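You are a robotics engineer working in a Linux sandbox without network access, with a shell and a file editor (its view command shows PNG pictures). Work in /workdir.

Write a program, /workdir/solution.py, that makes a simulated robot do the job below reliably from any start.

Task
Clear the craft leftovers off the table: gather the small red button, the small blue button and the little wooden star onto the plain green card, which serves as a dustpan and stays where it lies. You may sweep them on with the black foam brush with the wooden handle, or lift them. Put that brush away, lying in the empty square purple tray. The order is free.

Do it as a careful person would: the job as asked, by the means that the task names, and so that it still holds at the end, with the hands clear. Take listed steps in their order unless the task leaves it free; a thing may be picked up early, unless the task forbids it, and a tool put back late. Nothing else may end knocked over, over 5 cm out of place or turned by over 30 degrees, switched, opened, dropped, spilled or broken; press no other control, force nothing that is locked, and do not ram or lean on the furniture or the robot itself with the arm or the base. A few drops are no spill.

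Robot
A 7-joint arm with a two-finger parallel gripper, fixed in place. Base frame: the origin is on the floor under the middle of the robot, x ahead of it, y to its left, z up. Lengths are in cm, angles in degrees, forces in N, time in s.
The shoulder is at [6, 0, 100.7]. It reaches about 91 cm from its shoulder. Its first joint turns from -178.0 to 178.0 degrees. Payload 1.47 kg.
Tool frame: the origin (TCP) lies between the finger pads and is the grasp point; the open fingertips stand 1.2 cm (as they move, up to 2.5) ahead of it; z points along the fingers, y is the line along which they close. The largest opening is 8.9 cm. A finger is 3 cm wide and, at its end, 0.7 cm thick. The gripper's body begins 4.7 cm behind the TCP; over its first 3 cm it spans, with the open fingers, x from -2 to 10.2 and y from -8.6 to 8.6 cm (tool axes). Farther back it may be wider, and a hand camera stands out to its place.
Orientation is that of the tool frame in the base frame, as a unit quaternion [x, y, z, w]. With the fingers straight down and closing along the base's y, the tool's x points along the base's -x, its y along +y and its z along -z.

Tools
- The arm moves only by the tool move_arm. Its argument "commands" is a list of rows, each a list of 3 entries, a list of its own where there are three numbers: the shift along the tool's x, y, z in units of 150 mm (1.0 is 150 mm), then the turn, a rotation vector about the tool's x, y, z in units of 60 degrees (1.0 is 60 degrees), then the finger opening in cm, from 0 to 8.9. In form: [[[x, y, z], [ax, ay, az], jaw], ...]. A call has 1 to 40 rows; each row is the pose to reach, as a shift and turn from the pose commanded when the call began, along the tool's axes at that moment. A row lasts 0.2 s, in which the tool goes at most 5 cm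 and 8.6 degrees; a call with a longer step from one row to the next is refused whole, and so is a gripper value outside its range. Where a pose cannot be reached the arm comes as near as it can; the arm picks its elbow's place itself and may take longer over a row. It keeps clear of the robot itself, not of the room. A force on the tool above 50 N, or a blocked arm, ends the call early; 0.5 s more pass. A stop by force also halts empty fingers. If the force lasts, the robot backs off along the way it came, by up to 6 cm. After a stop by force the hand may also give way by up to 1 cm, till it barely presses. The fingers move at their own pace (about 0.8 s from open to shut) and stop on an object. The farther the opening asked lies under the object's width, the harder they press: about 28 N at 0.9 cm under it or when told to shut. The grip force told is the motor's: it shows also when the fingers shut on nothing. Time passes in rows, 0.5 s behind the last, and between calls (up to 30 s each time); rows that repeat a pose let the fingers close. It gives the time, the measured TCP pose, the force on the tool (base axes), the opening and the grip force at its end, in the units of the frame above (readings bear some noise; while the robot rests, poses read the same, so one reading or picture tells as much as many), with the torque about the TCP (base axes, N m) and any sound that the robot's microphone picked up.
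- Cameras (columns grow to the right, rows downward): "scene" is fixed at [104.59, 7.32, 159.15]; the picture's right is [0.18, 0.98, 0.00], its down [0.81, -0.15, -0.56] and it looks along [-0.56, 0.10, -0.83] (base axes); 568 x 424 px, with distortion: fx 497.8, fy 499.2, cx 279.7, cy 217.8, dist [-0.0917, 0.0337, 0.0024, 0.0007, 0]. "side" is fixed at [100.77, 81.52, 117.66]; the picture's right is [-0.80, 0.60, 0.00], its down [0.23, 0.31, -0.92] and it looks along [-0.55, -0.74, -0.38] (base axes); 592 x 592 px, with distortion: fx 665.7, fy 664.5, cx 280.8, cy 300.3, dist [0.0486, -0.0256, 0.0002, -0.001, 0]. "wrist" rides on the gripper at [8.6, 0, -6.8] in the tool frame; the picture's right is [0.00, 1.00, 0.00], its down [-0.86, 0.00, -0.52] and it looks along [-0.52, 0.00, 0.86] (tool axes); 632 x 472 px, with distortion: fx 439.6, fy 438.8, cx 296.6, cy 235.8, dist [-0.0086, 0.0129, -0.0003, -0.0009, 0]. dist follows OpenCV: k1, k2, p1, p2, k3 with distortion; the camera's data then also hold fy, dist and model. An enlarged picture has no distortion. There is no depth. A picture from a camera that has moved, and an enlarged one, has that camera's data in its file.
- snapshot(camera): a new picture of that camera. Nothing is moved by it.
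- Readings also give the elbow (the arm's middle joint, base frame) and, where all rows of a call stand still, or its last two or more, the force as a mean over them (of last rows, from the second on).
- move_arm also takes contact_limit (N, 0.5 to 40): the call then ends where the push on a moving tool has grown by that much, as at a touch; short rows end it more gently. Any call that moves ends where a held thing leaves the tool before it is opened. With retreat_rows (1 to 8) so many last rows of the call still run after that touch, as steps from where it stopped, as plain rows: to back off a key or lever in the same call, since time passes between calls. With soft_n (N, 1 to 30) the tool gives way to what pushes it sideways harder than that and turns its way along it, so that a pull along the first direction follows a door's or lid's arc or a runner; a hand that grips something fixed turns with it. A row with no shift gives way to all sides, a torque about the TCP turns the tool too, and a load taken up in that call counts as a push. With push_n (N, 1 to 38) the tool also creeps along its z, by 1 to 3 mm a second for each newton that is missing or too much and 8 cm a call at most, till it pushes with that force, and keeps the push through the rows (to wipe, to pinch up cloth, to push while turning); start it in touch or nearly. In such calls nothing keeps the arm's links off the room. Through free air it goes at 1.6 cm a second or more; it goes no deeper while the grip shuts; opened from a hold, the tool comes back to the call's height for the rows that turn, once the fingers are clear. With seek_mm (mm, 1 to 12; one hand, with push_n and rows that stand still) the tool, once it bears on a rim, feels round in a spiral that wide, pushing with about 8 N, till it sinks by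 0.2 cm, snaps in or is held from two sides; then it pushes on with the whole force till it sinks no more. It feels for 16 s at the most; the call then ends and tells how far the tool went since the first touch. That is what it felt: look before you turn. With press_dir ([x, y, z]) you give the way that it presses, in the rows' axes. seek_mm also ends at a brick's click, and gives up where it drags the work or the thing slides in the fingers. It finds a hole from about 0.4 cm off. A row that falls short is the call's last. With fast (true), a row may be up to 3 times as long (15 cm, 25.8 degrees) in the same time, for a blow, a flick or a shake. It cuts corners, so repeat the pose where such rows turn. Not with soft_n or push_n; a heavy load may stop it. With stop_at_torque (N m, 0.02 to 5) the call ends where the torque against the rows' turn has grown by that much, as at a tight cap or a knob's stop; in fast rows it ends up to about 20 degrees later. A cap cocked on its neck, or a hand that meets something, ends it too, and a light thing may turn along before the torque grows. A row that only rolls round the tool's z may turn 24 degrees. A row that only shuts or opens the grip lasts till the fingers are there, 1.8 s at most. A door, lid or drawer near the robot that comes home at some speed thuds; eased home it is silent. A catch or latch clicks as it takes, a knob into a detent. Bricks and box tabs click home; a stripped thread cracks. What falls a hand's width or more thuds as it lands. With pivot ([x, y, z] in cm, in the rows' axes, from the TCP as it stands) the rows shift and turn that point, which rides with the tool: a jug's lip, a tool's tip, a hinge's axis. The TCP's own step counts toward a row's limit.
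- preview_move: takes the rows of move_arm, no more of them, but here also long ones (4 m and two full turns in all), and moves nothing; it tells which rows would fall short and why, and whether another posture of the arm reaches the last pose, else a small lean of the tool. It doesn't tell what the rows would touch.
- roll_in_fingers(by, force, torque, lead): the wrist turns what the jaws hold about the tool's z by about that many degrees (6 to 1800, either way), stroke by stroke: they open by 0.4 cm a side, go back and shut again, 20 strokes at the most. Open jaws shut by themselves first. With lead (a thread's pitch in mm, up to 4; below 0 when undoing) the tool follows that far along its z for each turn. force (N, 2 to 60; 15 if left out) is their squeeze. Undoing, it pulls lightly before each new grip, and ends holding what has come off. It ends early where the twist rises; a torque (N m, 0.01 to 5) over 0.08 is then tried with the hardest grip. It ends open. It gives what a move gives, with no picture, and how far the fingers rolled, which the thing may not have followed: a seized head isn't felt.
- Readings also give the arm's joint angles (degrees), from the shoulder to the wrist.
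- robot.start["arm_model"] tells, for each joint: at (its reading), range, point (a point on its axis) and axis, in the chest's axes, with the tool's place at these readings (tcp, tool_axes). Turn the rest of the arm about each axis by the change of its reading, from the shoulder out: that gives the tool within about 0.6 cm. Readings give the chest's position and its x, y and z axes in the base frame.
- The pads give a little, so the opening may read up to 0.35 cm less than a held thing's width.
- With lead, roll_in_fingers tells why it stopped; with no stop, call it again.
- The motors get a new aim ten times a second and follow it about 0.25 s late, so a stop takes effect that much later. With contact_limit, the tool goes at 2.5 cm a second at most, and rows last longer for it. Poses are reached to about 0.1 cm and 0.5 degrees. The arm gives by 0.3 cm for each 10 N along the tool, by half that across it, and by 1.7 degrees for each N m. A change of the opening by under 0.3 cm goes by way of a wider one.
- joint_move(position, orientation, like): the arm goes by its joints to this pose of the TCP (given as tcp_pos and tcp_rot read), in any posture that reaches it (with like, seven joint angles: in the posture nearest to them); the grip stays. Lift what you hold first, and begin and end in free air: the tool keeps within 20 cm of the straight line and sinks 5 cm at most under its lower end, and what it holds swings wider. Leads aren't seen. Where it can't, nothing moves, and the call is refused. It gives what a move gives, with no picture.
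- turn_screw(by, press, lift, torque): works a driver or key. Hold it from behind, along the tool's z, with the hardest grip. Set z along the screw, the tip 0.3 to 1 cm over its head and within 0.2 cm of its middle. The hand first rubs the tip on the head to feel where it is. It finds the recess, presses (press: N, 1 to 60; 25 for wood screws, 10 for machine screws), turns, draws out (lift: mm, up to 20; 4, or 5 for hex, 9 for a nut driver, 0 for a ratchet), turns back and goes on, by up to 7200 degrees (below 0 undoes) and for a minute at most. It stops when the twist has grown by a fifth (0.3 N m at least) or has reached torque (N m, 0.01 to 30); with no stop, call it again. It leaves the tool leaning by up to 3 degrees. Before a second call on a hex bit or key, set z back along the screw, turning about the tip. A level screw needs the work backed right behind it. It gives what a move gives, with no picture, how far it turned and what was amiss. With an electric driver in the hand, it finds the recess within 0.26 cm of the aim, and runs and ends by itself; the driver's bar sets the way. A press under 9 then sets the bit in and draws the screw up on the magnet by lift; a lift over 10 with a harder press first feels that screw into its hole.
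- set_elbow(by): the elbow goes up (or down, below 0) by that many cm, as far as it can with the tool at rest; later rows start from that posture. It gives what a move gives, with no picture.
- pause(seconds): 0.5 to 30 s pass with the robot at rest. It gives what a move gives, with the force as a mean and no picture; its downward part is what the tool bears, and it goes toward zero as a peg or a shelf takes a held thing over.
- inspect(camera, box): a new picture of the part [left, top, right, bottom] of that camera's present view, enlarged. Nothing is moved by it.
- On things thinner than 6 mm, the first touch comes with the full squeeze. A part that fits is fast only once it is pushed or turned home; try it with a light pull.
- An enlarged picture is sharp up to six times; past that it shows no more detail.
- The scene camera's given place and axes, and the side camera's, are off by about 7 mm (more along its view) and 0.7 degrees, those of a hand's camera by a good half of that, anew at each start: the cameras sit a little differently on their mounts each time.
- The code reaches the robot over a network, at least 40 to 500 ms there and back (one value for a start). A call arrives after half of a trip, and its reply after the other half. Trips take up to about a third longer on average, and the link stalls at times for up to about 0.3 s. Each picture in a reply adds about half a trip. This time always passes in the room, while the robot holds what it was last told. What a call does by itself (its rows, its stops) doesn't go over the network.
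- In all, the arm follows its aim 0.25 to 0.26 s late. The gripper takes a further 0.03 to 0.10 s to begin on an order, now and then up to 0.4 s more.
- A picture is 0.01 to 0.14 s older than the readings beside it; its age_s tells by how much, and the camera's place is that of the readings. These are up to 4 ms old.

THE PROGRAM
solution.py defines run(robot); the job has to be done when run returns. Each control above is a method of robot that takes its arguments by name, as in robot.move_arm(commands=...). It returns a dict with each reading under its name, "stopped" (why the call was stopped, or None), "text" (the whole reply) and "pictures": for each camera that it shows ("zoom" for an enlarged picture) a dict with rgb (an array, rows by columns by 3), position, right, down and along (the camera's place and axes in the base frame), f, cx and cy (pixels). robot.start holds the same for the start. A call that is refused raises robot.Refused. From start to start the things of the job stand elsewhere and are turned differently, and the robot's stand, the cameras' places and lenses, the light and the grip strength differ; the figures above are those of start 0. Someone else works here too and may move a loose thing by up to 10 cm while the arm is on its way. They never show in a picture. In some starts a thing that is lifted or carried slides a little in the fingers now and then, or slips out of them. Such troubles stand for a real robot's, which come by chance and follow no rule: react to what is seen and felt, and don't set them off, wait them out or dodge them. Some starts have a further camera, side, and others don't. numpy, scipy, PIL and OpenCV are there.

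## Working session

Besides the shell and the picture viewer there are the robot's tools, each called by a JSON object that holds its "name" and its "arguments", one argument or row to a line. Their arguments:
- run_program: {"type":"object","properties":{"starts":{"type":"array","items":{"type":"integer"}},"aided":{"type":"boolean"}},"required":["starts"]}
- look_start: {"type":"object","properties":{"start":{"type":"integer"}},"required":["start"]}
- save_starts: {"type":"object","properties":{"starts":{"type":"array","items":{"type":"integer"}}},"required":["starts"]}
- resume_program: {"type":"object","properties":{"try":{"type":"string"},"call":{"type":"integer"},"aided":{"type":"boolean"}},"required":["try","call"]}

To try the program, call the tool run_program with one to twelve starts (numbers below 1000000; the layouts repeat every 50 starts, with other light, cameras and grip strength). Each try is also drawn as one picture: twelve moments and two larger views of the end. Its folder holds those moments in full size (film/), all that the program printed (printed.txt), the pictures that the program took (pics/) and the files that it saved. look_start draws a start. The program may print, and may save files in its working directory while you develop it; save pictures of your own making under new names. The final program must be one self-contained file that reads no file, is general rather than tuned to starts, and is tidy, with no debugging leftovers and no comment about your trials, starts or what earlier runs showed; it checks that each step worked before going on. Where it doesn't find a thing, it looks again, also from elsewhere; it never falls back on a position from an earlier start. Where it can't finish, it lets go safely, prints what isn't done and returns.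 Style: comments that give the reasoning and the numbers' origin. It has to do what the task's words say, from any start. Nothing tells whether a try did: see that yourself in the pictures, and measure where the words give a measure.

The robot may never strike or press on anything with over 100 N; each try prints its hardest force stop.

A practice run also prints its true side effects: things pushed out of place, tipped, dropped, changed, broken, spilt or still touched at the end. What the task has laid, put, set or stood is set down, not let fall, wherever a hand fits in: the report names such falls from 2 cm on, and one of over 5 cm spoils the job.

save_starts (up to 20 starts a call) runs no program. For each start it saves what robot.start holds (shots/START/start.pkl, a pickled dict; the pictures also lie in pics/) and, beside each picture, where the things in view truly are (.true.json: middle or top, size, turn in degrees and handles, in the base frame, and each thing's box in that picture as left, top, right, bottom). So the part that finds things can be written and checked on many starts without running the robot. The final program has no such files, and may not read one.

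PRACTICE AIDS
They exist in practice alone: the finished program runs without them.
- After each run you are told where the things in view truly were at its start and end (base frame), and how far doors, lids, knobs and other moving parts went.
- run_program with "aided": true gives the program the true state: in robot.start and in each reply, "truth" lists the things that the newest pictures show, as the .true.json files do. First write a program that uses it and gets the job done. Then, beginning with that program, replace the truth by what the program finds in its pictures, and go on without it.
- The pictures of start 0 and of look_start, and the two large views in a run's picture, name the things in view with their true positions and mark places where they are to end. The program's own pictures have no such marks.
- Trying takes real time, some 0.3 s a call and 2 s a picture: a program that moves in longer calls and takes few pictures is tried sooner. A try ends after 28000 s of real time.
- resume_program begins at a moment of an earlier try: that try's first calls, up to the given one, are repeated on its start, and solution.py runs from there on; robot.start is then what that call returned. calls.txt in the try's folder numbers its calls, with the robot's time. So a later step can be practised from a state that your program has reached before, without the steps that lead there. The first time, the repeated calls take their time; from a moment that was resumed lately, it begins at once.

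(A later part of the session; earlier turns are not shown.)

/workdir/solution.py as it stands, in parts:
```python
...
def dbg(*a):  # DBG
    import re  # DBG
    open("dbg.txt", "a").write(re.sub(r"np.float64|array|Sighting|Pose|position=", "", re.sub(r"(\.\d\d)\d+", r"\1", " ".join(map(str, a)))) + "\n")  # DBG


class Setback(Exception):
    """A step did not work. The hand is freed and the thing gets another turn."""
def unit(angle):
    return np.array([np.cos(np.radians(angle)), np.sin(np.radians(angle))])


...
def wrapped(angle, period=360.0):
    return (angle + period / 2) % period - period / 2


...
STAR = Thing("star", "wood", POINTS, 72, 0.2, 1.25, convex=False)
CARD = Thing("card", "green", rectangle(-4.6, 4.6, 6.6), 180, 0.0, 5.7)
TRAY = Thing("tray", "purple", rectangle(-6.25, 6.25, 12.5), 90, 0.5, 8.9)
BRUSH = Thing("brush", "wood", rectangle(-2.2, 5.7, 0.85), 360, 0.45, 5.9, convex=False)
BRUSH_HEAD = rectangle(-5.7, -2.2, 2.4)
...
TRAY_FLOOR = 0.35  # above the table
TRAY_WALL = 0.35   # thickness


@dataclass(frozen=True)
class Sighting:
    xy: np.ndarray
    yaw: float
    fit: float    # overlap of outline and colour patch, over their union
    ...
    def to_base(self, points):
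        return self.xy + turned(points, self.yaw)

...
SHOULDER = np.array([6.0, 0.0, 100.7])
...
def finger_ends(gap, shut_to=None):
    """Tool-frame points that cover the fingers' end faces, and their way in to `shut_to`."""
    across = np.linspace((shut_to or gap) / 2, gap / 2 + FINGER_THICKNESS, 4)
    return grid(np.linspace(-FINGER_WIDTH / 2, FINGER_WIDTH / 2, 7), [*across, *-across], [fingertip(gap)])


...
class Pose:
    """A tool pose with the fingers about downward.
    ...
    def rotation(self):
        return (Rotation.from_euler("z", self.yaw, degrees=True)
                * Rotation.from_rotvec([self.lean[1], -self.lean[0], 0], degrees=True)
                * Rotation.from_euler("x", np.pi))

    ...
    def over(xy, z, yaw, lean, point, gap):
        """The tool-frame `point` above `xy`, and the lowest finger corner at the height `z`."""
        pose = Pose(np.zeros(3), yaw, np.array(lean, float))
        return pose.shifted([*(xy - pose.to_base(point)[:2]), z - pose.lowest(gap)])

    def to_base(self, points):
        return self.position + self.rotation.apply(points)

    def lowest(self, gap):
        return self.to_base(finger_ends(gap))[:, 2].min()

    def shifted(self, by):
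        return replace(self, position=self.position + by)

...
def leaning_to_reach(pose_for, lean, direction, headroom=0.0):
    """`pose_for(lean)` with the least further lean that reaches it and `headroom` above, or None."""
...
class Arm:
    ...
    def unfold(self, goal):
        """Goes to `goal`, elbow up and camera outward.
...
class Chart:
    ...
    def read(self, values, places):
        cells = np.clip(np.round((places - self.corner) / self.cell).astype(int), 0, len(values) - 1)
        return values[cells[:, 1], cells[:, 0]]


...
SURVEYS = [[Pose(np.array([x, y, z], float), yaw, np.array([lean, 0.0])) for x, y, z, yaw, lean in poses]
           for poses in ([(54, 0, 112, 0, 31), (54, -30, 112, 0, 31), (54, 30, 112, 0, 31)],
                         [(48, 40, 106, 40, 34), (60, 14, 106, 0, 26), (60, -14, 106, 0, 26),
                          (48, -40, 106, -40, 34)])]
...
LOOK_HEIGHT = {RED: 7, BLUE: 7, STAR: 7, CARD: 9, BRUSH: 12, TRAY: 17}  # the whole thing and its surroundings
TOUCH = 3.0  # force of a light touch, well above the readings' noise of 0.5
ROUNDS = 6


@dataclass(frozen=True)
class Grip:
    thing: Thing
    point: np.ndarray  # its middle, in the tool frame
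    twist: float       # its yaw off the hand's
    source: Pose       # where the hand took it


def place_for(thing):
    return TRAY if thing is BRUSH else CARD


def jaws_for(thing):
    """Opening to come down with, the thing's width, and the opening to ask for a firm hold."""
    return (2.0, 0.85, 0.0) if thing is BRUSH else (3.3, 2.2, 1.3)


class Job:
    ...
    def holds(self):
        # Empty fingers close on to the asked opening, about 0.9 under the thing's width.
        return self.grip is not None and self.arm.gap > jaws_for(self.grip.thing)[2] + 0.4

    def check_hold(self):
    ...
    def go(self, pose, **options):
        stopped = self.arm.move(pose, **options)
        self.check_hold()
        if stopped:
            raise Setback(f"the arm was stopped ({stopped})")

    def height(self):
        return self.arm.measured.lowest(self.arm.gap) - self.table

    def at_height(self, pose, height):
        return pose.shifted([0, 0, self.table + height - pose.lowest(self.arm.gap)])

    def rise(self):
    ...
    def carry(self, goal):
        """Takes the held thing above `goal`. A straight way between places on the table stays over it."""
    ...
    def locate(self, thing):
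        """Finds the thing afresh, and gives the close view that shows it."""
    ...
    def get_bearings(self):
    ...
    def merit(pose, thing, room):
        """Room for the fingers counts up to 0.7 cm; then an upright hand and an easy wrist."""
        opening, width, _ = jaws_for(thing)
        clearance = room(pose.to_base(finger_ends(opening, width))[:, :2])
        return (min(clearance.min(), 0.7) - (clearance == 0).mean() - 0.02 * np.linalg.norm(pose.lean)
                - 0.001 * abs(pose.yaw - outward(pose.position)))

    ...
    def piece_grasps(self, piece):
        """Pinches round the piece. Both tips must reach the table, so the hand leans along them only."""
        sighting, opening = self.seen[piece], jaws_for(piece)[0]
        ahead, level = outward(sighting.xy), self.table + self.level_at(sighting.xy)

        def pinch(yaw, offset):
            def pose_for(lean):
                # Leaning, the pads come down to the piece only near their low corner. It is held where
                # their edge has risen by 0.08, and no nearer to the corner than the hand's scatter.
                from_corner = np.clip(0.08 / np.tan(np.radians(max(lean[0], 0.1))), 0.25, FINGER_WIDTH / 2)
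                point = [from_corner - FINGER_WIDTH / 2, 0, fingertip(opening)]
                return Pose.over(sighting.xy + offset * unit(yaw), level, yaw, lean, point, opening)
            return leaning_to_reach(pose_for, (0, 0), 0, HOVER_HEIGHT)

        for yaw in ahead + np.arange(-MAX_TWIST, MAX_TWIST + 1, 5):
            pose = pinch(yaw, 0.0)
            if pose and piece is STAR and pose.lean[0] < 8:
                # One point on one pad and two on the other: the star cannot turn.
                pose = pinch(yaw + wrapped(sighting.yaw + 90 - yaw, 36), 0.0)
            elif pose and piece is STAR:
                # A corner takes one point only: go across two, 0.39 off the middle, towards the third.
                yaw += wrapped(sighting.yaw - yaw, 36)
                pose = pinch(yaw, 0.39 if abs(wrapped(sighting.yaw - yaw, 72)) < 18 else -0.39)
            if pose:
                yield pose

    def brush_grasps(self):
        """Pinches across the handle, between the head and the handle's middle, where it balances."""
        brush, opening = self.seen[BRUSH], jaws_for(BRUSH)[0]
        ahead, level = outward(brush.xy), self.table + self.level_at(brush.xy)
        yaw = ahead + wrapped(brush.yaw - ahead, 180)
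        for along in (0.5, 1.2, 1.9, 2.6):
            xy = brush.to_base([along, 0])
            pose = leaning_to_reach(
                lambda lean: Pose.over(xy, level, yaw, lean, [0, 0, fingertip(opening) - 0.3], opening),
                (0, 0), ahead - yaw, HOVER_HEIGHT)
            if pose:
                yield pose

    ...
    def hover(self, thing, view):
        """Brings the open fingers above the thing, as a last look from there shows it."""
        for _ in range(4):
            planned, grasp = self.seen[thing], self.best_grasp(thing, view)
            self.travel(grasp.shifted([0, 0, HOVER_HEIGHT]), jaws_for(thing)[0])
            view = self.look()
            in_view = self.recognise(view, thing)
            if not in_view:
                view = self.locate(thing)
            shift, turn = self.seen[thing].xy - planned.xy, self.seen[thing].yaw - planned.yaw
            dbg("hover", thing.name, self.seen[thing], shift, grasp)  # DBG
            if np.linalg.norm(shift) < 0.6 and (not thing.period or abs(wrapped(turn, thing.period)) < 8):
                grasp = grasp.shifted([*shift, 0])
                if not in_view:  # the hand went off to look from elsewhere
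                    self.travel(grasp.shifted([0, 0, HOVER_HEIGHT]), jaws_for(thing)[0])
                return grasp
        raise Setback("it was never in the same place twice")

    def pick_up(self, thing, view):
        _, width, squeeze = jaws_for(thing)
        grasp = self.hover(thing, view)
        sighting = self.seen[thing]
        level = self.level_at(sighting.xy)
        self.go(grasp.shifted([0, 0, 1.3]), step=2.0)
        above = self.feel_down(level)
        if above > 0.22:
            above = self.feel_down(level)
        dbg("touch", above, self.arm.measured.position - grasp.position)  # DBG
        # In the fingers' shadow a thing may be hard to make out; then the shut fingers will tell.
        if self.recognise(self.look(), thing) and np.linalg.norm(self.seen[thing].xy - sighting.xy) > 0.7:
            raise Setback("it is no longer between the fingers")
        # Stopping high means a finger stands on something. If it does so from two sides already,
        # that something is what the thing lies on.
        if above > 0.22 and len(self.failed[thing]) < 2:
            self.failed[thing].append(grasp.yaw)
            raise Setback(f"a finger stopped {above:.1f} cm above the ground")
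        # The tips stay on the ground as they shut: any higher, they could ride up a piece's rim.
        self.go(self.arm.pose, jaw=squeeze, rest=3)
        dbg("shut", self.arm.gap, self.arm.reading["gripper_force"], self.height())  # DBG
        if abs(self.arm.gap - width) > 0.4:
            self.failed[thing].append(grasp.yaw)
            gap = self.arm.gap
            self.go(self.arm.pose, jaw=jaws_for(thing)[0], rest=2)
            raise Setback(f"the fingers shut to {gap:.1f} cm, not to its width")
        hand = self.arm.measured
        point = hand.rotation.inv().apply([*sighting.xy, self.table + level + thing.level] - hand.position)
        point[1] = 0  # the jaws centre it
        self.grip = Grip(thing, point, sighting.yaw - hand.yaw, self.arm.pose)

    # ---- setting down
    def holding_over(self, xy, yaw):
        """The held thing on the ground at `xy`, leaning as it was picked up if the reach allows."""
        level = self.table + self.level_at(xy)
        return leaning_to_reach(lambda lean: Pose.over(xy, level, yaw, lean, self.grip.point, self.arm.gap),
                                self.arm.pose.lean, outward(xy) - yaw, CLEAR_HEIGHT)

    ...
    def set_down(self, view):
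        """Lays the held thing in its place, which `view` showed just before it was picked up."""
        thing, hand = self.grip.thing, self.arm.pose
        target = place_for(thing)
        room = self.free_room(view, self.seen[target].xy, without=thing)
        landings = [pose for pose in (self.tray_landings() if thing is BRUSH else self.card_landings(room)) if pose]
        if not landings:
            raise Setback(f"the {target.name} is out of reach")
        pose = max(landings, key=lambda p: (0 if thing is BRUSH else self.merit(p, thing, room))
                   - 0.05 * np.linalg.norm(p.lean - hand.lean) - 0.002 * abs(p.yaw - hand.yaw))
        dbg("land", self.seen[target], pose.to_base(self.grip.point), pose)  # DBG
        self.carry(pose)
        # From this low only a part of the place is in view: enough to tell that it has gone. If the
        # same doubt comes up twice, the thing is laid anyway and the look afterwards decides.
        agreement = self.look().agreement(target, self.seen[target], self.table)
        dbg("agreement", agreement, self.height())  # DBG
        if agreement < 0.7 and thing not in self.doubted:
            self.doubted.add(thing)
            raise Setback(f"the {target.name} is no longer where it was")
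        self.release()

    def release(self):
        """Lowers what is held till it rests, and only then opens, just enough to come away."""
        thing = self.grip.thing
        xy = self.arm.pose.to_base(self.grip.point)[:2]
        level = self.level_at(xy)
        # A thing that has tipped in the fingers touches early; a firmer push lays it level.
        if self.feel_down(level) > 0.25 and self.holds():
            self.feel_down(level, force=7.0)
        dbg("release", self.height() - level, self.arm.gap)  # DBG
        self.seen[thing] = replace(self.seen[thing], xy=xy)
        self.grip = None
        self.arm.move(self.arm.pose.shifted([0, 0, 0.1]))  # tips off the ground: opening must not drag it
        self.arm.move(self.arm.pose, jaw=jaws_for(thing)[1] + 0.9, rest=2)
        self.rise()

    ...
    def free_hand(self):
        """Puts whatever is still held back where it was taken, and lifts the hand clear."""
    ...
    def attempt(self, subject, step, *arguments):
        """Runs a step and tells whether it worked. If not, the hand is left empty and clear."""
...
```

View /workdir/runs/015_start161/film.png

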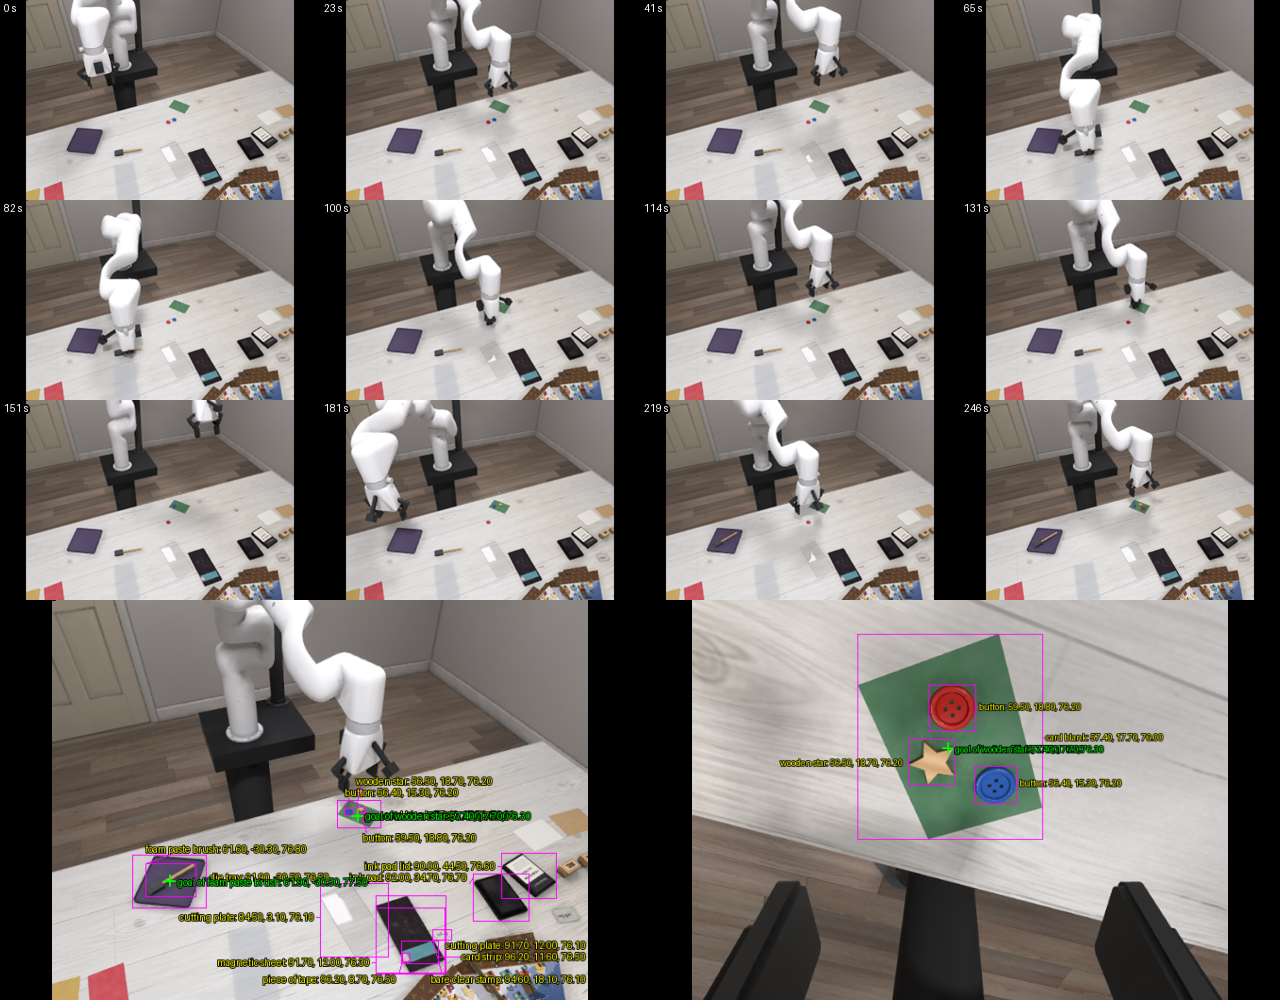

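```bash
cd /workdir && cat > dev/inject_far.py <<'E'


# ---- staging (development only): lay the brush far out and crosswise, then try to fetch it
def run(robot):
    job = Job(robot)
    job.arm.unfold(SURVEYS[0][0])
    job.get_bearings()
    for r, off in ((74, 90), (76, 90), (78, 90), (80, 90), (79, 55), (81, 0)):
        ok = False
        for _ in range(2):
            try:
                job.pick_up(BRUSH, job.locate(BRUSH)); 
                job.go(job.at_height(job.arm.pose, 1.9), step=0.5); ok = True; break
            except Setback as e:
                print("  setback", e); job.free_hand()
        print("pick at r", round(float(np.linalg.norm(job.seen[BRUSH].xy - SHOULDER[:2])), 1), "lean", job.arm.pose.lean.round(), ok)
        job.failed[BRUSH] = []
        if not ok: return
        xy = SHOULDER[:2] + r * unit(-32)
        yaw = -32 + wrapped(off - job.grip.twist, 180)
        if abs(yaw - job.arm.pose.yaw) > 170: yaw += 180 * np.sign(job.arm.pose.yaw - yaw)
        level = job.table
        pose = leaning_to_reach(lambda lean: Pose.over(xy, level, yaw, lean, job.grip.point, job.arm.gap), (0, 0), -32 - yaw, 2)
        job.carry(pose); job.release()
    print(job.attempt("brush", job.put_away, BRUSH))
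E
cat dev/solution_v3.py dev/inject_far.py > solution.py
```

```text
(no output)
```

{"name": "run_program", "arguments": {
  "starts": [155]
}}

```text
start 155: the program ran to its end; ended at 220 s after 93 calls; force stops 0; side effects: none; picture: runs/016_start155/film.png
truly, at the start (base frame, cm): button middle [68.8, -2.5, 76.2], turned 169.0 degrees; card blank middle [59.2, 10.7, 76.0], turned -161.0 degrees; button middle [75.3, 5.0, 76.2], turned 9.0 degrees; wooden star middle [71.6, 7.0, 76.2], turned 35.0 degrees; foam paste brush middle [57.9, -2.9, 76.4], turned 101.0 degrees; die tray middle [70.1, -14.3, 76.5], turned -179.0 degrees
truly, at the end (base frame, cm): button middle [68.8, -2.5, 76.2], turned 169.0 degrees; card blank middle [59.3, 10.7, 76.0], turned -161.0 degrees; button middle [75.3, 5.0, 76.2], turned 9.0 degrees; wooden star middle [71.6, 7.0, 76.2], turned 35.0 degrees; foam paste brush middle [73.5, -42.5, 76.4], turned 55.0 degrees; die tray middle [70.1, -14.3, 76.5], turned -179.0 degrees; card blank middle [82.5, -49.5, 76.0], turned -86.0 degrees; card blank middle [82.0, -58.0, 76.0], turned -93.0 degrees; frosted plastic shim middle [86.5, -23.5, 76.0], turned -97.0 degrees; cutting plate middle [84.5, -1.9, 76.1], turned -85.0 degrees
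truly, parts that move: folder flap turns from 0 (shut) to 165 (open) degrees: -0.2 at the start, -0.2 to -0.2 on the way, -0.2 at the end
pick at r 51.9 lean [-0. -0.] True
pick at r 74.0 lean [0. 8.] True
pick at r 76.1 lean [ 0. 12.] True
  setback the fingers shut to 0.0 cm, not to its width
  setback the fingers shut to 0.0 cm, not to its width
pick at r 79.0 lean [  0. -19.] False
```

```bash
cd /workdir && cp dev/solution_v3.py solution.py && python3 - <<'E'
s=open('solution.py').read()
def rep(a,b,n=1):
    global s
    assert s.count(a)==n,(a,s.count(a))
    s=s.replace(a,b)
rep('''    point: np.ndarray  # its middle, in the tool frame
    twist: float       # its yaw off the hand's
    source: Pose       # where the hand took it
''','''    point: np.ndarray      # its middle, in the tool frame
    underside: np.ndarray  # the outline that it lay on, in the tool frame
    twist: float           # its yaw off the hand's
    source: Pose           # where the hand took it

    def heights(self, pose):
        return pose.to_base(self.underside)[:, 2]
''')
rep('''        return pose.shifted([0, 0, self.table + height - pose.lowest(self.arm.gap)])
''','''        """The pose with the lowest point of the fingers, and of what they hold, this high above the table."""
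        lowest = min([pose.lowest(self.arm.gap), *(self.grip.heights(pose) if self.grip else [])])
        return pose.shifted([0, 0, self.table + height - lowest])
''')
rep('''        hand = self.arm.measured
        point = hand.rotation.inv().apply([*sighting.xy, self.table + level + thing.level] - hand.position)
        point[1] = 0  # the jaws centre it
        self.grip = Grip(thing, point, sighting.yaw - hand.yaw, self.arm.pose)
''','''        hand, ground = self.arm.measured, self.table + level
        point = hand.to_tool([*sighting.xy, ground + thing.level]) * [1, 0, 1]  # the jaws centre it
        underside = hand.to_tool([[*xy, ground] for xy in sighting.to_base(footprint(thing))])
        self.grip = Grip(thing, point, underside, sighting.yaw - hand.yaw, self.arm.pose)
''')
rep('''    def lowest(self, gap):
''','''    def to_tool(self, points):
        return self.rotation.inv().apply(points - self.position)

    def lowest(self, gap):
''')
rep('''TRAY_WALL = 0.35   # thickness

''','''TRAY_WALL = 0.35   # thickness


def footprint(thing):
    return np.vstack([BRUSH.outline, BRUSH_HEAD]) if thing is BRUSH else thing.outline

''')
rep('''        sighting = self.seen[thing]
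        if thing is BRUSH:
            corners = sighting.to_base(np.vstack([BRUSH.outline, BRUSH_HEAD]))
            return self.seen[TRAY].margin(TRAY, corners).min() > TRAY_WALL + 0.15
        return self.seen[CARD].margin(CARD, sighting.xy) > thing.radius + 0.1
''','''        place = place_for(thing)
        margin = self.seen[place].margin(place, self.seen[thing].to_base(footprint(thing))).min()
        return margin > 0.15 + (TRAY_WALL if place is TRAY else 0)  # sightings are good to 0.15
''')
rep('''        pose = max(landings, key=lambda p: (0 if thing is BRUSH else self.merit(p, thing, room))
                   - 0.05 * np.linalg.norm(p.lean - hand.lean) - 0.002 * abs(p.yaw - hand.yaw))
''','''        # Best with room for the fingers, the thing as level as it lay, and the least turning.
        pose = max(landings, key=lambda p: (0 if thing is BRUSH else self.merit(p, thing, room))
                   - 1.3 * np.ptp(self.grip.heights(p)) - 0.002 * abs(p.yaw - hand.yaw))
''')
open('solution.py','w').write(s)
E
cp solution.py dev/solution_v4.py
cat > dev/inject_slide.py <<'E'


# ---- staging (development only): carry things to and fro and note their true pose in the hand
def run(robot):
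    job = Job(robot)
    job.arm.unfold(SURVEYS[0][0])
    job.get_bearings()
    def note(thing, name):
        r = robot.snapshot(camera="wrist"); hand = job.arm.measured
        ts = [t for t in r["truth"] if t["name"] == name]
        ts = sorted(ts, key=lambda t: np.linalg.norm(np.array(t["centre"][:2]) - hand.position[:2]))[:1]
        for t in ts:
            print(f"{r['clock']:.0f}", name[:5], hand.to_tool(np.array(t["centre"])).round(1), "yaw", round(wrapped(t["yaw"] - hand.yaw)), "tilt", t["tilt"], "z", t["foot_top_z"], "gap", job.arm.gap)
    for thing, name, n in ((BRUSH, "foam paste brush", 8), (STAR, "wooden star", 6)):
        home = job.seen[thing].xy.copy()
        away = np.array([66.0, 42.0]) if thing is BRUSH else np.array([60.0, 31.0])
        for k in range(n):
            try:
                job.pick_up(thing, job.locate(thing))
                note(thing, name)
                xy = away if k % 2 == 0 else home
                job.carry(job.holding_over(xy, job.arm.pose.yaw))
                note(thing, name)
                job.release()
            except Setback as e:
                print("  setback", e); note(thing, name); job.free_hand()
E
cat dev/solution_v4.py dev/inject_slide.py > solution.py
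```

```text
(no output)
```

{"name": "run_program", "arguments": {
  "starts": [8,7],
  "aided": true
}}

```text
start 8: the program crashed; ended at 69 s after 31 calls; force stops 0; side effects: paste spreader is still touched; picture: runs/017_start8/film.png
truly, at the start (base frame, cm): button middle [52.8, 26.8, 76.2], turned 168.0 degrees; card blank middle [50.3, 6.0, 76.0], turned -144.0 degrees; button middle [68.0, -1.5, 76.2], turned 60.0 degrees; wooden star middle [47.6, 47.6, 76.2], turned 26.0 degrees; foam paste brush middle [63.1, 16.5, 76.4], turned 173.0 degrees; die tray middle [61.5, -16.4, 76.5], turned -94.0 degrees
truly, at the end (base frame, cm): button middle [52.8, 26.8, 76.2], turned 168.0 degrees; card blank middle [50.3, 6.0, 76.0], turned -144.0 degrees; button middle [68.0, -1.5, 76.2], turned 60.0 degrees; wooden star middle [47.6, 47.6, 76.2], turned 26.0 degrees; foam paste brush middle [63.1, 16.5, 76.5], turned 173.0 degrees; die tray middle [61.5, -16.4, 76.5], turned -94.0 degrees; cutting plate middle [79.5, 3.1, 76.1], turned -85.0 degrees; magnetic sheet middle [86.7, 12.0, 76.3], turned -93.0 degrees; cutting plate middle [86.7, 12.0, 76.1], turned -93.0 degrees; bare clear stamp middle [89.6, 18.1, 76.1], turned -104.0 degrees; card strip middle [91.2, 11.6, 76.5], turned -93.0 degrees; ink pad middle [87.0, 34.7, 76.7], turned -96.0 degrees; torn end flap middle [95.4, 23.2, 76.7], turned to -0.0 degrees (shut 75.0, open 0.0); calendar door middle [96.5, 26.0, 78.7], turned to 7.0 degrees (shut 0.0, open 115.0); ink pad lid middle [85.0, 44.5, 76.6], turned -81.0 degrees; calendar door middle [97.7, 30.2, 78.8], turned to -0.0 degrees (shut 0.0, open 115.0)
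truly, parts that move: torn end flap turns from 75 (shut) to 0 (open) degrees: -0 at the start, -0 to -0 on the way, -0 at the end; calendar door turns from 0 (shut) to 115 (open) degrees: 7 at the start, 7 to 7 on the way, 7 at the end; calendar door turns from 0 (shut) to 115 (open) degrees: -0 at the start, -0 to -0 on the way, -0 at the end
Traceback (most recent call last):
  File "solution.py", line 1013, in run
    note(thing, name)
    ~~~~^^^^^^^^^^^^^
  File "solution.py", line 1006, in note
    print(f"{r['clock']:.0f}", name[:5], hand.to_tool(np.array(t["centre"])).round(1), "yaw", round(wrapped(t["yaw"] - hand.yaw)), "tilt", t["tilt"], "z", t["foot_top_z"], "gap", job.arm.gap)
             ~^^^^^^^^^
KeyError: 'clock'

start 7: the program crashed; ended at 74 s after 31 calls; force stops 0; side effects: paste spreader is still touched; picture: runs/017_start7/film.png
truly, at the start (base frame, cm): button middle [67.5, 16.2, 76.2], turned -53.0 degrees; card blank middle [54.0, 8.2, 76.0], turned 89.0 degrees; button middle [58.5, -0.1, 76.2], turned -163.0 degrees; wooden star middle [68.1, 21.6, 76.2], turned 105.0 degrees; foam paste brush middle [58.7, -9.5, 76.4], turned -58.0 degrees; die tray middle [56.9, -25.2, 76.5], turned 140.0 degrees
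truly, at the end (base frame, cm): button middle [67.5, 16.2, 76.2], turned -53.0 degrees; card blank middle [54.0, 8.2, 76.0], turned 89.0 degrees; button middle [58.5, -0.1, 76.2], turned -163.0 degrees; wooden star middle [68.1, 21.6, 76.2], turned 105.0 degrees; foam paste brush middle [58.7, -9.5, 76.5], turned -58.0 degrees; die tray middle [56.9, -25.2, 76.5], turned 140.0 degrees; frosted plastic shim middle [81.5, -18.5, 76.0], turned -97.0 degrees; cutting plate middle [79.5, 3.1, 76.1], turned -85.0 degrees; magnetic sheet middle [86.7, 12.0, 76.3], turned -93.0 degrees; cutting plate middle [86.7, 12.0, 76.1], turned -93.0 degrees; card blank middle [77.5, -44.5, 76.0], turned -86.0 degrees; piece of tape middle [91.2, 8.7, 76.5], turned -93.0 degrees; card strip middle [91.2, 11.6, 76.5], turned -93.0 degrees; bare clear stamp middle [89.6, 18.1, 76.1], turned -104.0 degrees; calendar door middle [98.5, 6.5, 77.7], turned to -0.0 degrees (shut 0.0, open 115.0); card blank middle [77.0, -53.0, 76.0], turned -93.0 degrees
truly, parts that move: torn end flap turns from 75 (shut) to 0 (open) degrees: -0 at the start, -0 to -0 on the way, -0 at the end; calendar door turns from 0 (shut) to 115 (open) degrees: -0 at the start, -0 to -0 on the way, -0 at the end
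Traceback (most recent call last):
  File "solution.py", line 1013, in run
    note(thing, name)
    ~~~~^^^^^^^^^^^^^
  File "solution.py", line 1006, in note
    print(f"{r['clock']:.0f}", name[:5], hand.to_tool(np.array(t["centre"])).round(1), "yaw", round(wrapped(t["yaw"] - hand.yaw)), "tilt", t["tilt"], "z", t["foot_top_z"], "gap", job.arm.gap)
             ~^^^^^^^^^
KeyError: 'clock'
```

```bash
cd /workdir && sed -i "s/{r\['clock'\]:.0f}/{job.arm.reading['clock']:.0f}/; s/t\[\"yaw\"\]/t.get(\"yaw\", 0)/; s/t\[\"tilt\"\]/t.get(\"tilt\")/; s/t\[\"foot_top_z\"\]/t.get(\"foot_top_z\")/" dev/inject_slide.py && cat dev/solution_v4.py dev/inject_slide.py > solution.py && python3 -c "import solution"
```

```text
(no output)
```

{"name": "run_program", "arguments": {
  "starts": [8,7],
  "aided": true
}}

```text
start 8: the program ran to its end; ended at 407 s after 246 calls; force stops 0; side effects: none; picture: runs/018_start8/film.png
truly, at the start (base frame, cm): button middle [52.8, 26.8, 76.2], turned 168.0 degrees; card blank middle [50.3, 6.0, 76.0], turned -144.0 degrees; button middle [68.0, -1.5, 76.2], turned 60.0 degrees; wooden star middle [47.6, 47.6, 76.2], turned 26.0 degrees; foam paste brush middle [63.1, 16.5, 76.4], turned 173.0 degrees; die tray middle [61.5, -16.4, 76.5], turned -94.0 degrees
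truly, at the end (base frame, cm): button middle [52.8, 26.8, 76.2], turned 168.0 degrees; card blank middle [50.4, 6.0, 76.0], turned -144.0 degrees; button middle [68.0, -1.5, 76.2], turned 60.0 degrees; wooden star middle [47.6, 47.8, 76.2], turned 28.0 degrees; foam paste brush middle [63.0, 16.7, 76.4], turned 180.0 degrees; die tray middle [61.5, -16.4, 76.5], turned -94.0 degrees; card front middle [76.0, 56.5, 76.0], turned -87.0 degrees; card front middle [76.0, 69.0, 76.0], turned -94.0 degrees; ink pad lid middle [85.0, 44.5, 76.6], turned -81.0 degrees; wooden stamp middle [87.5, 54.0, 77.2], turned -84.0 degrees; ink pad middle [87.0, 34.7, 76.7], turned -96.0 degrees; wooden stamp middle [87.5, 61.0, 77.2], turned -95.0 degrees
truly, parts that move: torn end flap turns from 75 (shut) to 0 (open) degrees: -0 at the start, -0 to -0 on the way, -0 at the end; calendar door turns from 0 (shut) to 115 (open) degrees: 7 at the start, 7 to 7 on the way, 7 at the end; calendar door turns from 0 (shut) to 115 (open) degrees: -0 at the start, -0 to -0 on the way, -0 at the end; calendar door turns from 0 (shut) to 115 (open) degrees: -0 at the start, -0 to 7 on the way, 7 at the end
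67 foam  [0.5 0.1 2.1] yaw 180 tilt 0 z [76.0, 76.9] gap 0.83
71 foam  [ 0.5 -0.   2.1] yaw 180 tilt 6 z [77.8, 79.8] gap 0.83
95 foam  [2.8 0.  2.2] yaw -180 tilt 0 z [76.0, 76.9] gap 0.83
100 foam  [2.8 0.  2. ] yaw -180 tilt 0 z [77.8, 78.7] gap 0.83
125 foam  [ 0.6 -0.   2.1] yaw -180 tilt 0 z [76.0, 76.9] gap 0.85
129 foam  [0.7 0.  2.1] yaw 180 tilt 5 z [78.0, 79.9] gap 0.85
153 foam  [2.8 0.  2.2] yaw -180 tilt 0 z [76.0, 76.9] gap 0.88
157 foam  [ 2.8 -0.   2.2] yaw -180 tilt 0 z [78.0, 78.9] gap 0.88
183 foam  [ 0.6 -0.   2. ] yaw -180 tilt 0 z [76.0, 76.9] gap 0.82
188 foam  [0.5 0.  2.1] yaw 180 tilt 5 z [77.9, 79.7] gap 0.82
212 foam  [2.8 0.  2.1] yaw 180 tilt 0 z [76.0, 76.9] gap 0.84
216 foam  [2.9 0.1 2. ] yaw 180 tilt 0 z [77.8, 78.8] gap 0.84
241 foam  [ 0.6 -0.   2. ] yaw 180 tilt 0 z [76.0, 76.9] gap 0.83
245 foam  [ 0.5 -0.1  1.8] yaw -180 tilt 3 z [78.6, 79.8] gap 0.83
270 foam  [2.8 0.  2.2] yaw -180 tilt 0 z [76.0, 77.0] gap 0.85
274 foam  [2.8 0.1 2.3] yaw -180 tilt 0 z [78.4, 79.3] gap 0.85
294 woode [-0.1 -0.   2.3] yaw 0 tilt 0 z [76.0, 76.4] gap 2.22
297 woode [-0.1  0.1  2.4] yaw 0 tilt 0 z [77.0, 77.4] gap 2.29
315 woode [-0.1 -0.   2.3] yaw 0 tilt 0 z [76.0, 76.4] gap 2.26
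318 woode [-0.1  0.   2.3] yaw 0 tilt 0 z [76.7, 77.1] gap 2.26
335 woode [-0.1  0.1  2.3] yaw 0 tilt 0 z [76.0, 76.4] gap 2.25
338 woode [-0.1  0.   2.3] yaw 0 tilt 0 z [76.7, 77.1] gap 2.25
356 woode [0.  0.1 2.3] yaw 0 tilt 1 z [76.0, 76.4] gap 2.24
359 woode [ 0.1 -0.   2.5] yaw 0 tilt 1 z [76.6, 77.0] gap 2.24
376 woode [-0.  -0.2  2.3] yaw -36 tilt 0 z [76.0, 76.4] gap 2.19
379 woode [-0.1 -0.1  2.3] yaw -36 tilt 0 z [76.7, 77.1] gap 2.19
397 woode [-0.  -0.   2.3] yaw 0 tilt 0 z [76.0, 76.4] gap 2.23
400 woode [-0.1 -0.   2.3] yaw 0 tilt 0 z [76.8, 77.2] gap 2.23

start 7: the program ran to its end; ended at 471 s after 252 calls; force stops 0; side effects: none; picture: runs/018_start7/film.png
truly, at the start (base frame, cm): button middle [67.5, 16.2, 76.2], turned -53.0 degrees; card blank middle [54.0, 8.2, 76.0], turned 89.0 degrees; button middle [58.5, -0.1, 76.2], turned -163.0 degrees; wooden star middle [68.1, 21.6, 76.2], turned 105.0 degrees; foam paste brush middle [58.7, -9.5, 76.4], turned -58.0 degrees; die tray middle [56.9, -25.2, 76.5], turned 140.0 degrees
truly, at the end (base frame, cm): button middle [67.5, 16.2, 76.2], turned -53.0 degrees; card blank middle [54.0, 8.2, 76.0], turned 89.0 degrees; button middle [58.5, -0.1, 76.2], turned -163.0 degrees; wooden star middle [68.0, 21.1, 76.2], turned 105.0 degrees; foam paste brush middle [58.4, -9.8, 76.4], turned 127.0 degrees; die tray middle [56.9, -25.2, 76.5], turned 140.0 degrees; magnetic sheet middle [86.7, 12.0, 76.3], turned -93.0 degrees; cutting plate middle [86.7, 12.0, 76.1], turned -93.0 degrees; cutting plate middle [79.5, 3.1, 76.1], turned -85.0 degrees; bare clear stamp middle [89.6, 18.1, 76.1], turned -104.0 degrees; ink pad middle [87.0, 34.7, 76.7], turned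 -96.0 degrees; card strip middle [91.2, 11.6, 76.5], turned -93.0 degrees; piece of tape middle [91.2, 8.7, 76.5], turned -93.0 degrees; torn end flap middle [95.4, 23.2, 76.7], turned to -0.0 degrees (shut 75.0, open 0.0); calendar door middle [96.5, 26.0, 78.7], turned to 7.0 degrees (shut 0.0, open 115.0); ink pad lid middle [85.0, 44.5, 76.6], turned -81.0 degrees
truly, parts that move: torn end flap turns from 75 (shut) to 0 (open) degrees: -0 at the start, -0 to -0 on the way, -0 at the end; calendar door turns from 0 (shut) to 115 (open) degrees: -0 at the start, -0 to 7 on the way, 7 at the end; calendar door turns from 0 (shut) to 115 (open) degrees: -0 at the start, -0 to -0 on the way, -0 at the end; calendar door turns from 0 (shut) to 115 (open) degrees: 7 at the start, 7 to 7 on the way, 7 at the end
75 foam  [-2.9 -0.   2. ] yaw 0 tilt 0 z [76.0, 76.9] gap 0.84
81 foam  [-2.8  0.   2.1] yaw -1 tilt 6 z [77.9, 79.0] gap 0.84
111 foam  [-1.4  0.1  2.2] yaw 1 tilt 0 z [76.0, 76.9] gap 0.82
  setback it slipped out of the fingers
116 foam  [-21.7  -3.2   4.5] yaw -178 tilt 0 z [76.0, 76.9] gap 0.0
151 foam  [ 0.6 -0.   2.2] yaw -180 tilt 0 z [76.0, 76.9] gap 0.84
155 foam  [0.6 0.  2.1] yaw -180 tilt 6 z [77.9, 79.1] gap 0.84
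183 foam  [ 0.9 -0.   2.2] yaw 180 tilt 0 z [76.0, 76.9] gap 0.83
190 foam  [ 0.9 -0.   2. ] yaw -179 tilt 2 z [77.9, 79.2] gap 0.83
217 foam  [ 0.6 -0.   2. ] yaw 180 tilt 0 z [76.0, 76.9] gap 0.85
224 foam  [ 0.5 -0.   1.9] yaw 180 tilt 6 z [78.0, 79.5] gap 0.85
254 foam  [0.8 0.  2.2] yaw 180 tilt 0 z [76.0, 76.9] gap 0.84
260 foam  [0.9 0.1 2. ] yaw -179 tilt 2 z [77.9, 79.2] gap 0.84
285 foam  [ 0.5 -0.   2. ] yaw 180 tilt 0 z [76.0, 76.9] gap 0.8
292 foam  [0.6 0.  2.1] yaw 180 tilt 7 z [77.8, 79.1] gap 0.8
320 foam  [ 0.6 -0.   2.2] yaw 180 tilt 0 z [76.0, 76.9] gap 0.85
327 foam  [0.8 0.  2.2] yaw 180 tilt 0 z [77.8, 78.7] gap 0.85
348 woode [-0.1  0.1  2.3] yaw 72 tilt 0 z [76.0, 76.4] gap 2.23
352 woode [-0.1  0.1  2.3] yaw 72 tilt 0 z [76.7, 77.1] gap 2.23
370 woode [-0.2  0.   2.3] yaw 71 tilt 0 z [76.0, 76.4] gap 2.22
374 woode [-0.1  0.1  2.3] yaw 71 tilt 0 z [76.7, 77.1] gap 2.22
392 woode [-0.2  0.   2.3] yaw 71 tilt 0 z [76.0, 76.4] gap 2.24
396 woode [-0.2 -0.1  2.3] yaw 72 tilt 0 z [76.8, 77.2] gap 2.24
415 woode [-0.1  0.   2.3] yaw 72 tilt 0 z [76.0, 76.4] gap 2.24
419 woode [-0.1  0.1  2.4] yaw 72 tilt 0 z [76.8, 77.2] gap 2.24
437 woode [-0.1  0.1  2.3] yaw 72 tilt 0 z [76.0, 76.4] gap 2.24
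440 woode [-0.1  0.   2.4] yaw 72 tilt 1 z [76.7, 77.2] gap 2.24
460 woode [-0.2  0.1  2.3] yaw 72 tilt 1 z [76.0, 76.4] gap 2.24
464 woode [-0.2  0.1  2.3] yaw 72 tilt 1 z [76.7, 77.1] gap 2.24
```

```bash
cd /workdir && cp dev/solution_v4.py solution.py && python3 - <<'E'
s=open('solution.py').read()
def rep(a,b,n=1):
    global s
    assert s.count(a)==n,(a,s.count(a))
    s=s.replace(a,b)
rep('''def jaws_for(thing):
    """Opening to come down with, the thing's width, and the opening to ask for a firm hold."""
    return (2.0, 0.85, 0.0) if thing is BRUSH else (3.3, 2.2, 1.3)
''','''def width_of(thing):
    """Between the pads: the brush's handle, a button, or the star from one point to two."""
    return {BRUSH: 0.85, STAR: 2.26}.get(thing, 2.2)


def opening_for(thing):
    """To come down with: 0.55 a side is twice what the camera and the arm are off together."""
    return width_of(thing) + 1.1
''')
rep('''TOUCH = 3.0  # force of a light touch, well above the readings' noise of 0.5
''','''TOUCH = 3.0  # force of a light touch, well above the readings' noise of 0.5
# The opening asked lies this far under the width, for about 11 N (28 N at 0.9). That is plenty for
# a few grams, and a hard pinch at the very tips could shoot a slipping thing away like soap.
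SQUEEZE = 0.35
''')
rep('''        # Empty fingers close on to the asked opening, about 0.9 under the thing's width.
        return self.grip is not None and self.arm.gap > jaws_for(self.grip.thing)[2] + 0.4
''','''        # Empty fingers close on to the asked opening, where they stand without any force.
        return self.grip is not None and self.arm.reading["gripper_force"] > LEAST_GRIP
''')
rep('''SQUEEZE = 0.35
''','''SQUEEZE = 0.35
LEAST_GRIP = 2.0
''')
rep('''        opening, width, _ = jaws_for(thing)
        clearance = room(pose.to_base(finger_ends(opening, width))[:, :2])
''','''        clearance = room(pose.to_base(finger_ends(opening_for(thing), width_of(thing)))[:, :2])
''')
s=s.replace("jaws_for(piece)[0]","opening_for(piece)").replace("jaws_for(BRUSH)[0]","opening_for(BRUSH)").replace("jaws_for(thing)[0]","opening_for(thing)").replace("jaws_for(thing)[1]","width_of(thing)")
rep('''        _, width, squeeze = jaws_for(thing)
''','')
rep('''        self.go(self.arm.pose, jaw=squeeze, rest=3)
''','''        self.go(self.arm.pose, jaw=width_of(thing) - SQUEEZE, rest=3)
''')
rep('''        if abs(self.arm.gap - width) > 0.4:
            self.failed[thing].append(grasp.yaw)
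            gap = self.arm.gap
''','''        gap, force = self.arm.gap, self.arm.reading["gripper_force"]
        if force < LEAST_GRIP or gap > width_of(thing) + 0.4:
            self.failed[thing].append(grasp.yaw)
''')
rep('''            raise Setback(f"the fingers shut to {gap:.1f} cm, not to its width")
''','''            raise Setback(f"the fingers shut to {gap:.1f} cm with {force:.0f} N, and so not on it")
''')
rep('''dbg("release", self.height() - level, self.arm.gap)''','''dbg("release", self.height() - level, self.arm.gap, self.arm.reading["gripper_force"])''')
open('solution.py','w').write(s)
E
grep -n jaws_for solution.py; python3 -c "import solution"; cp solution.py dev/solution_v5.py
```

```text
(no output)
```

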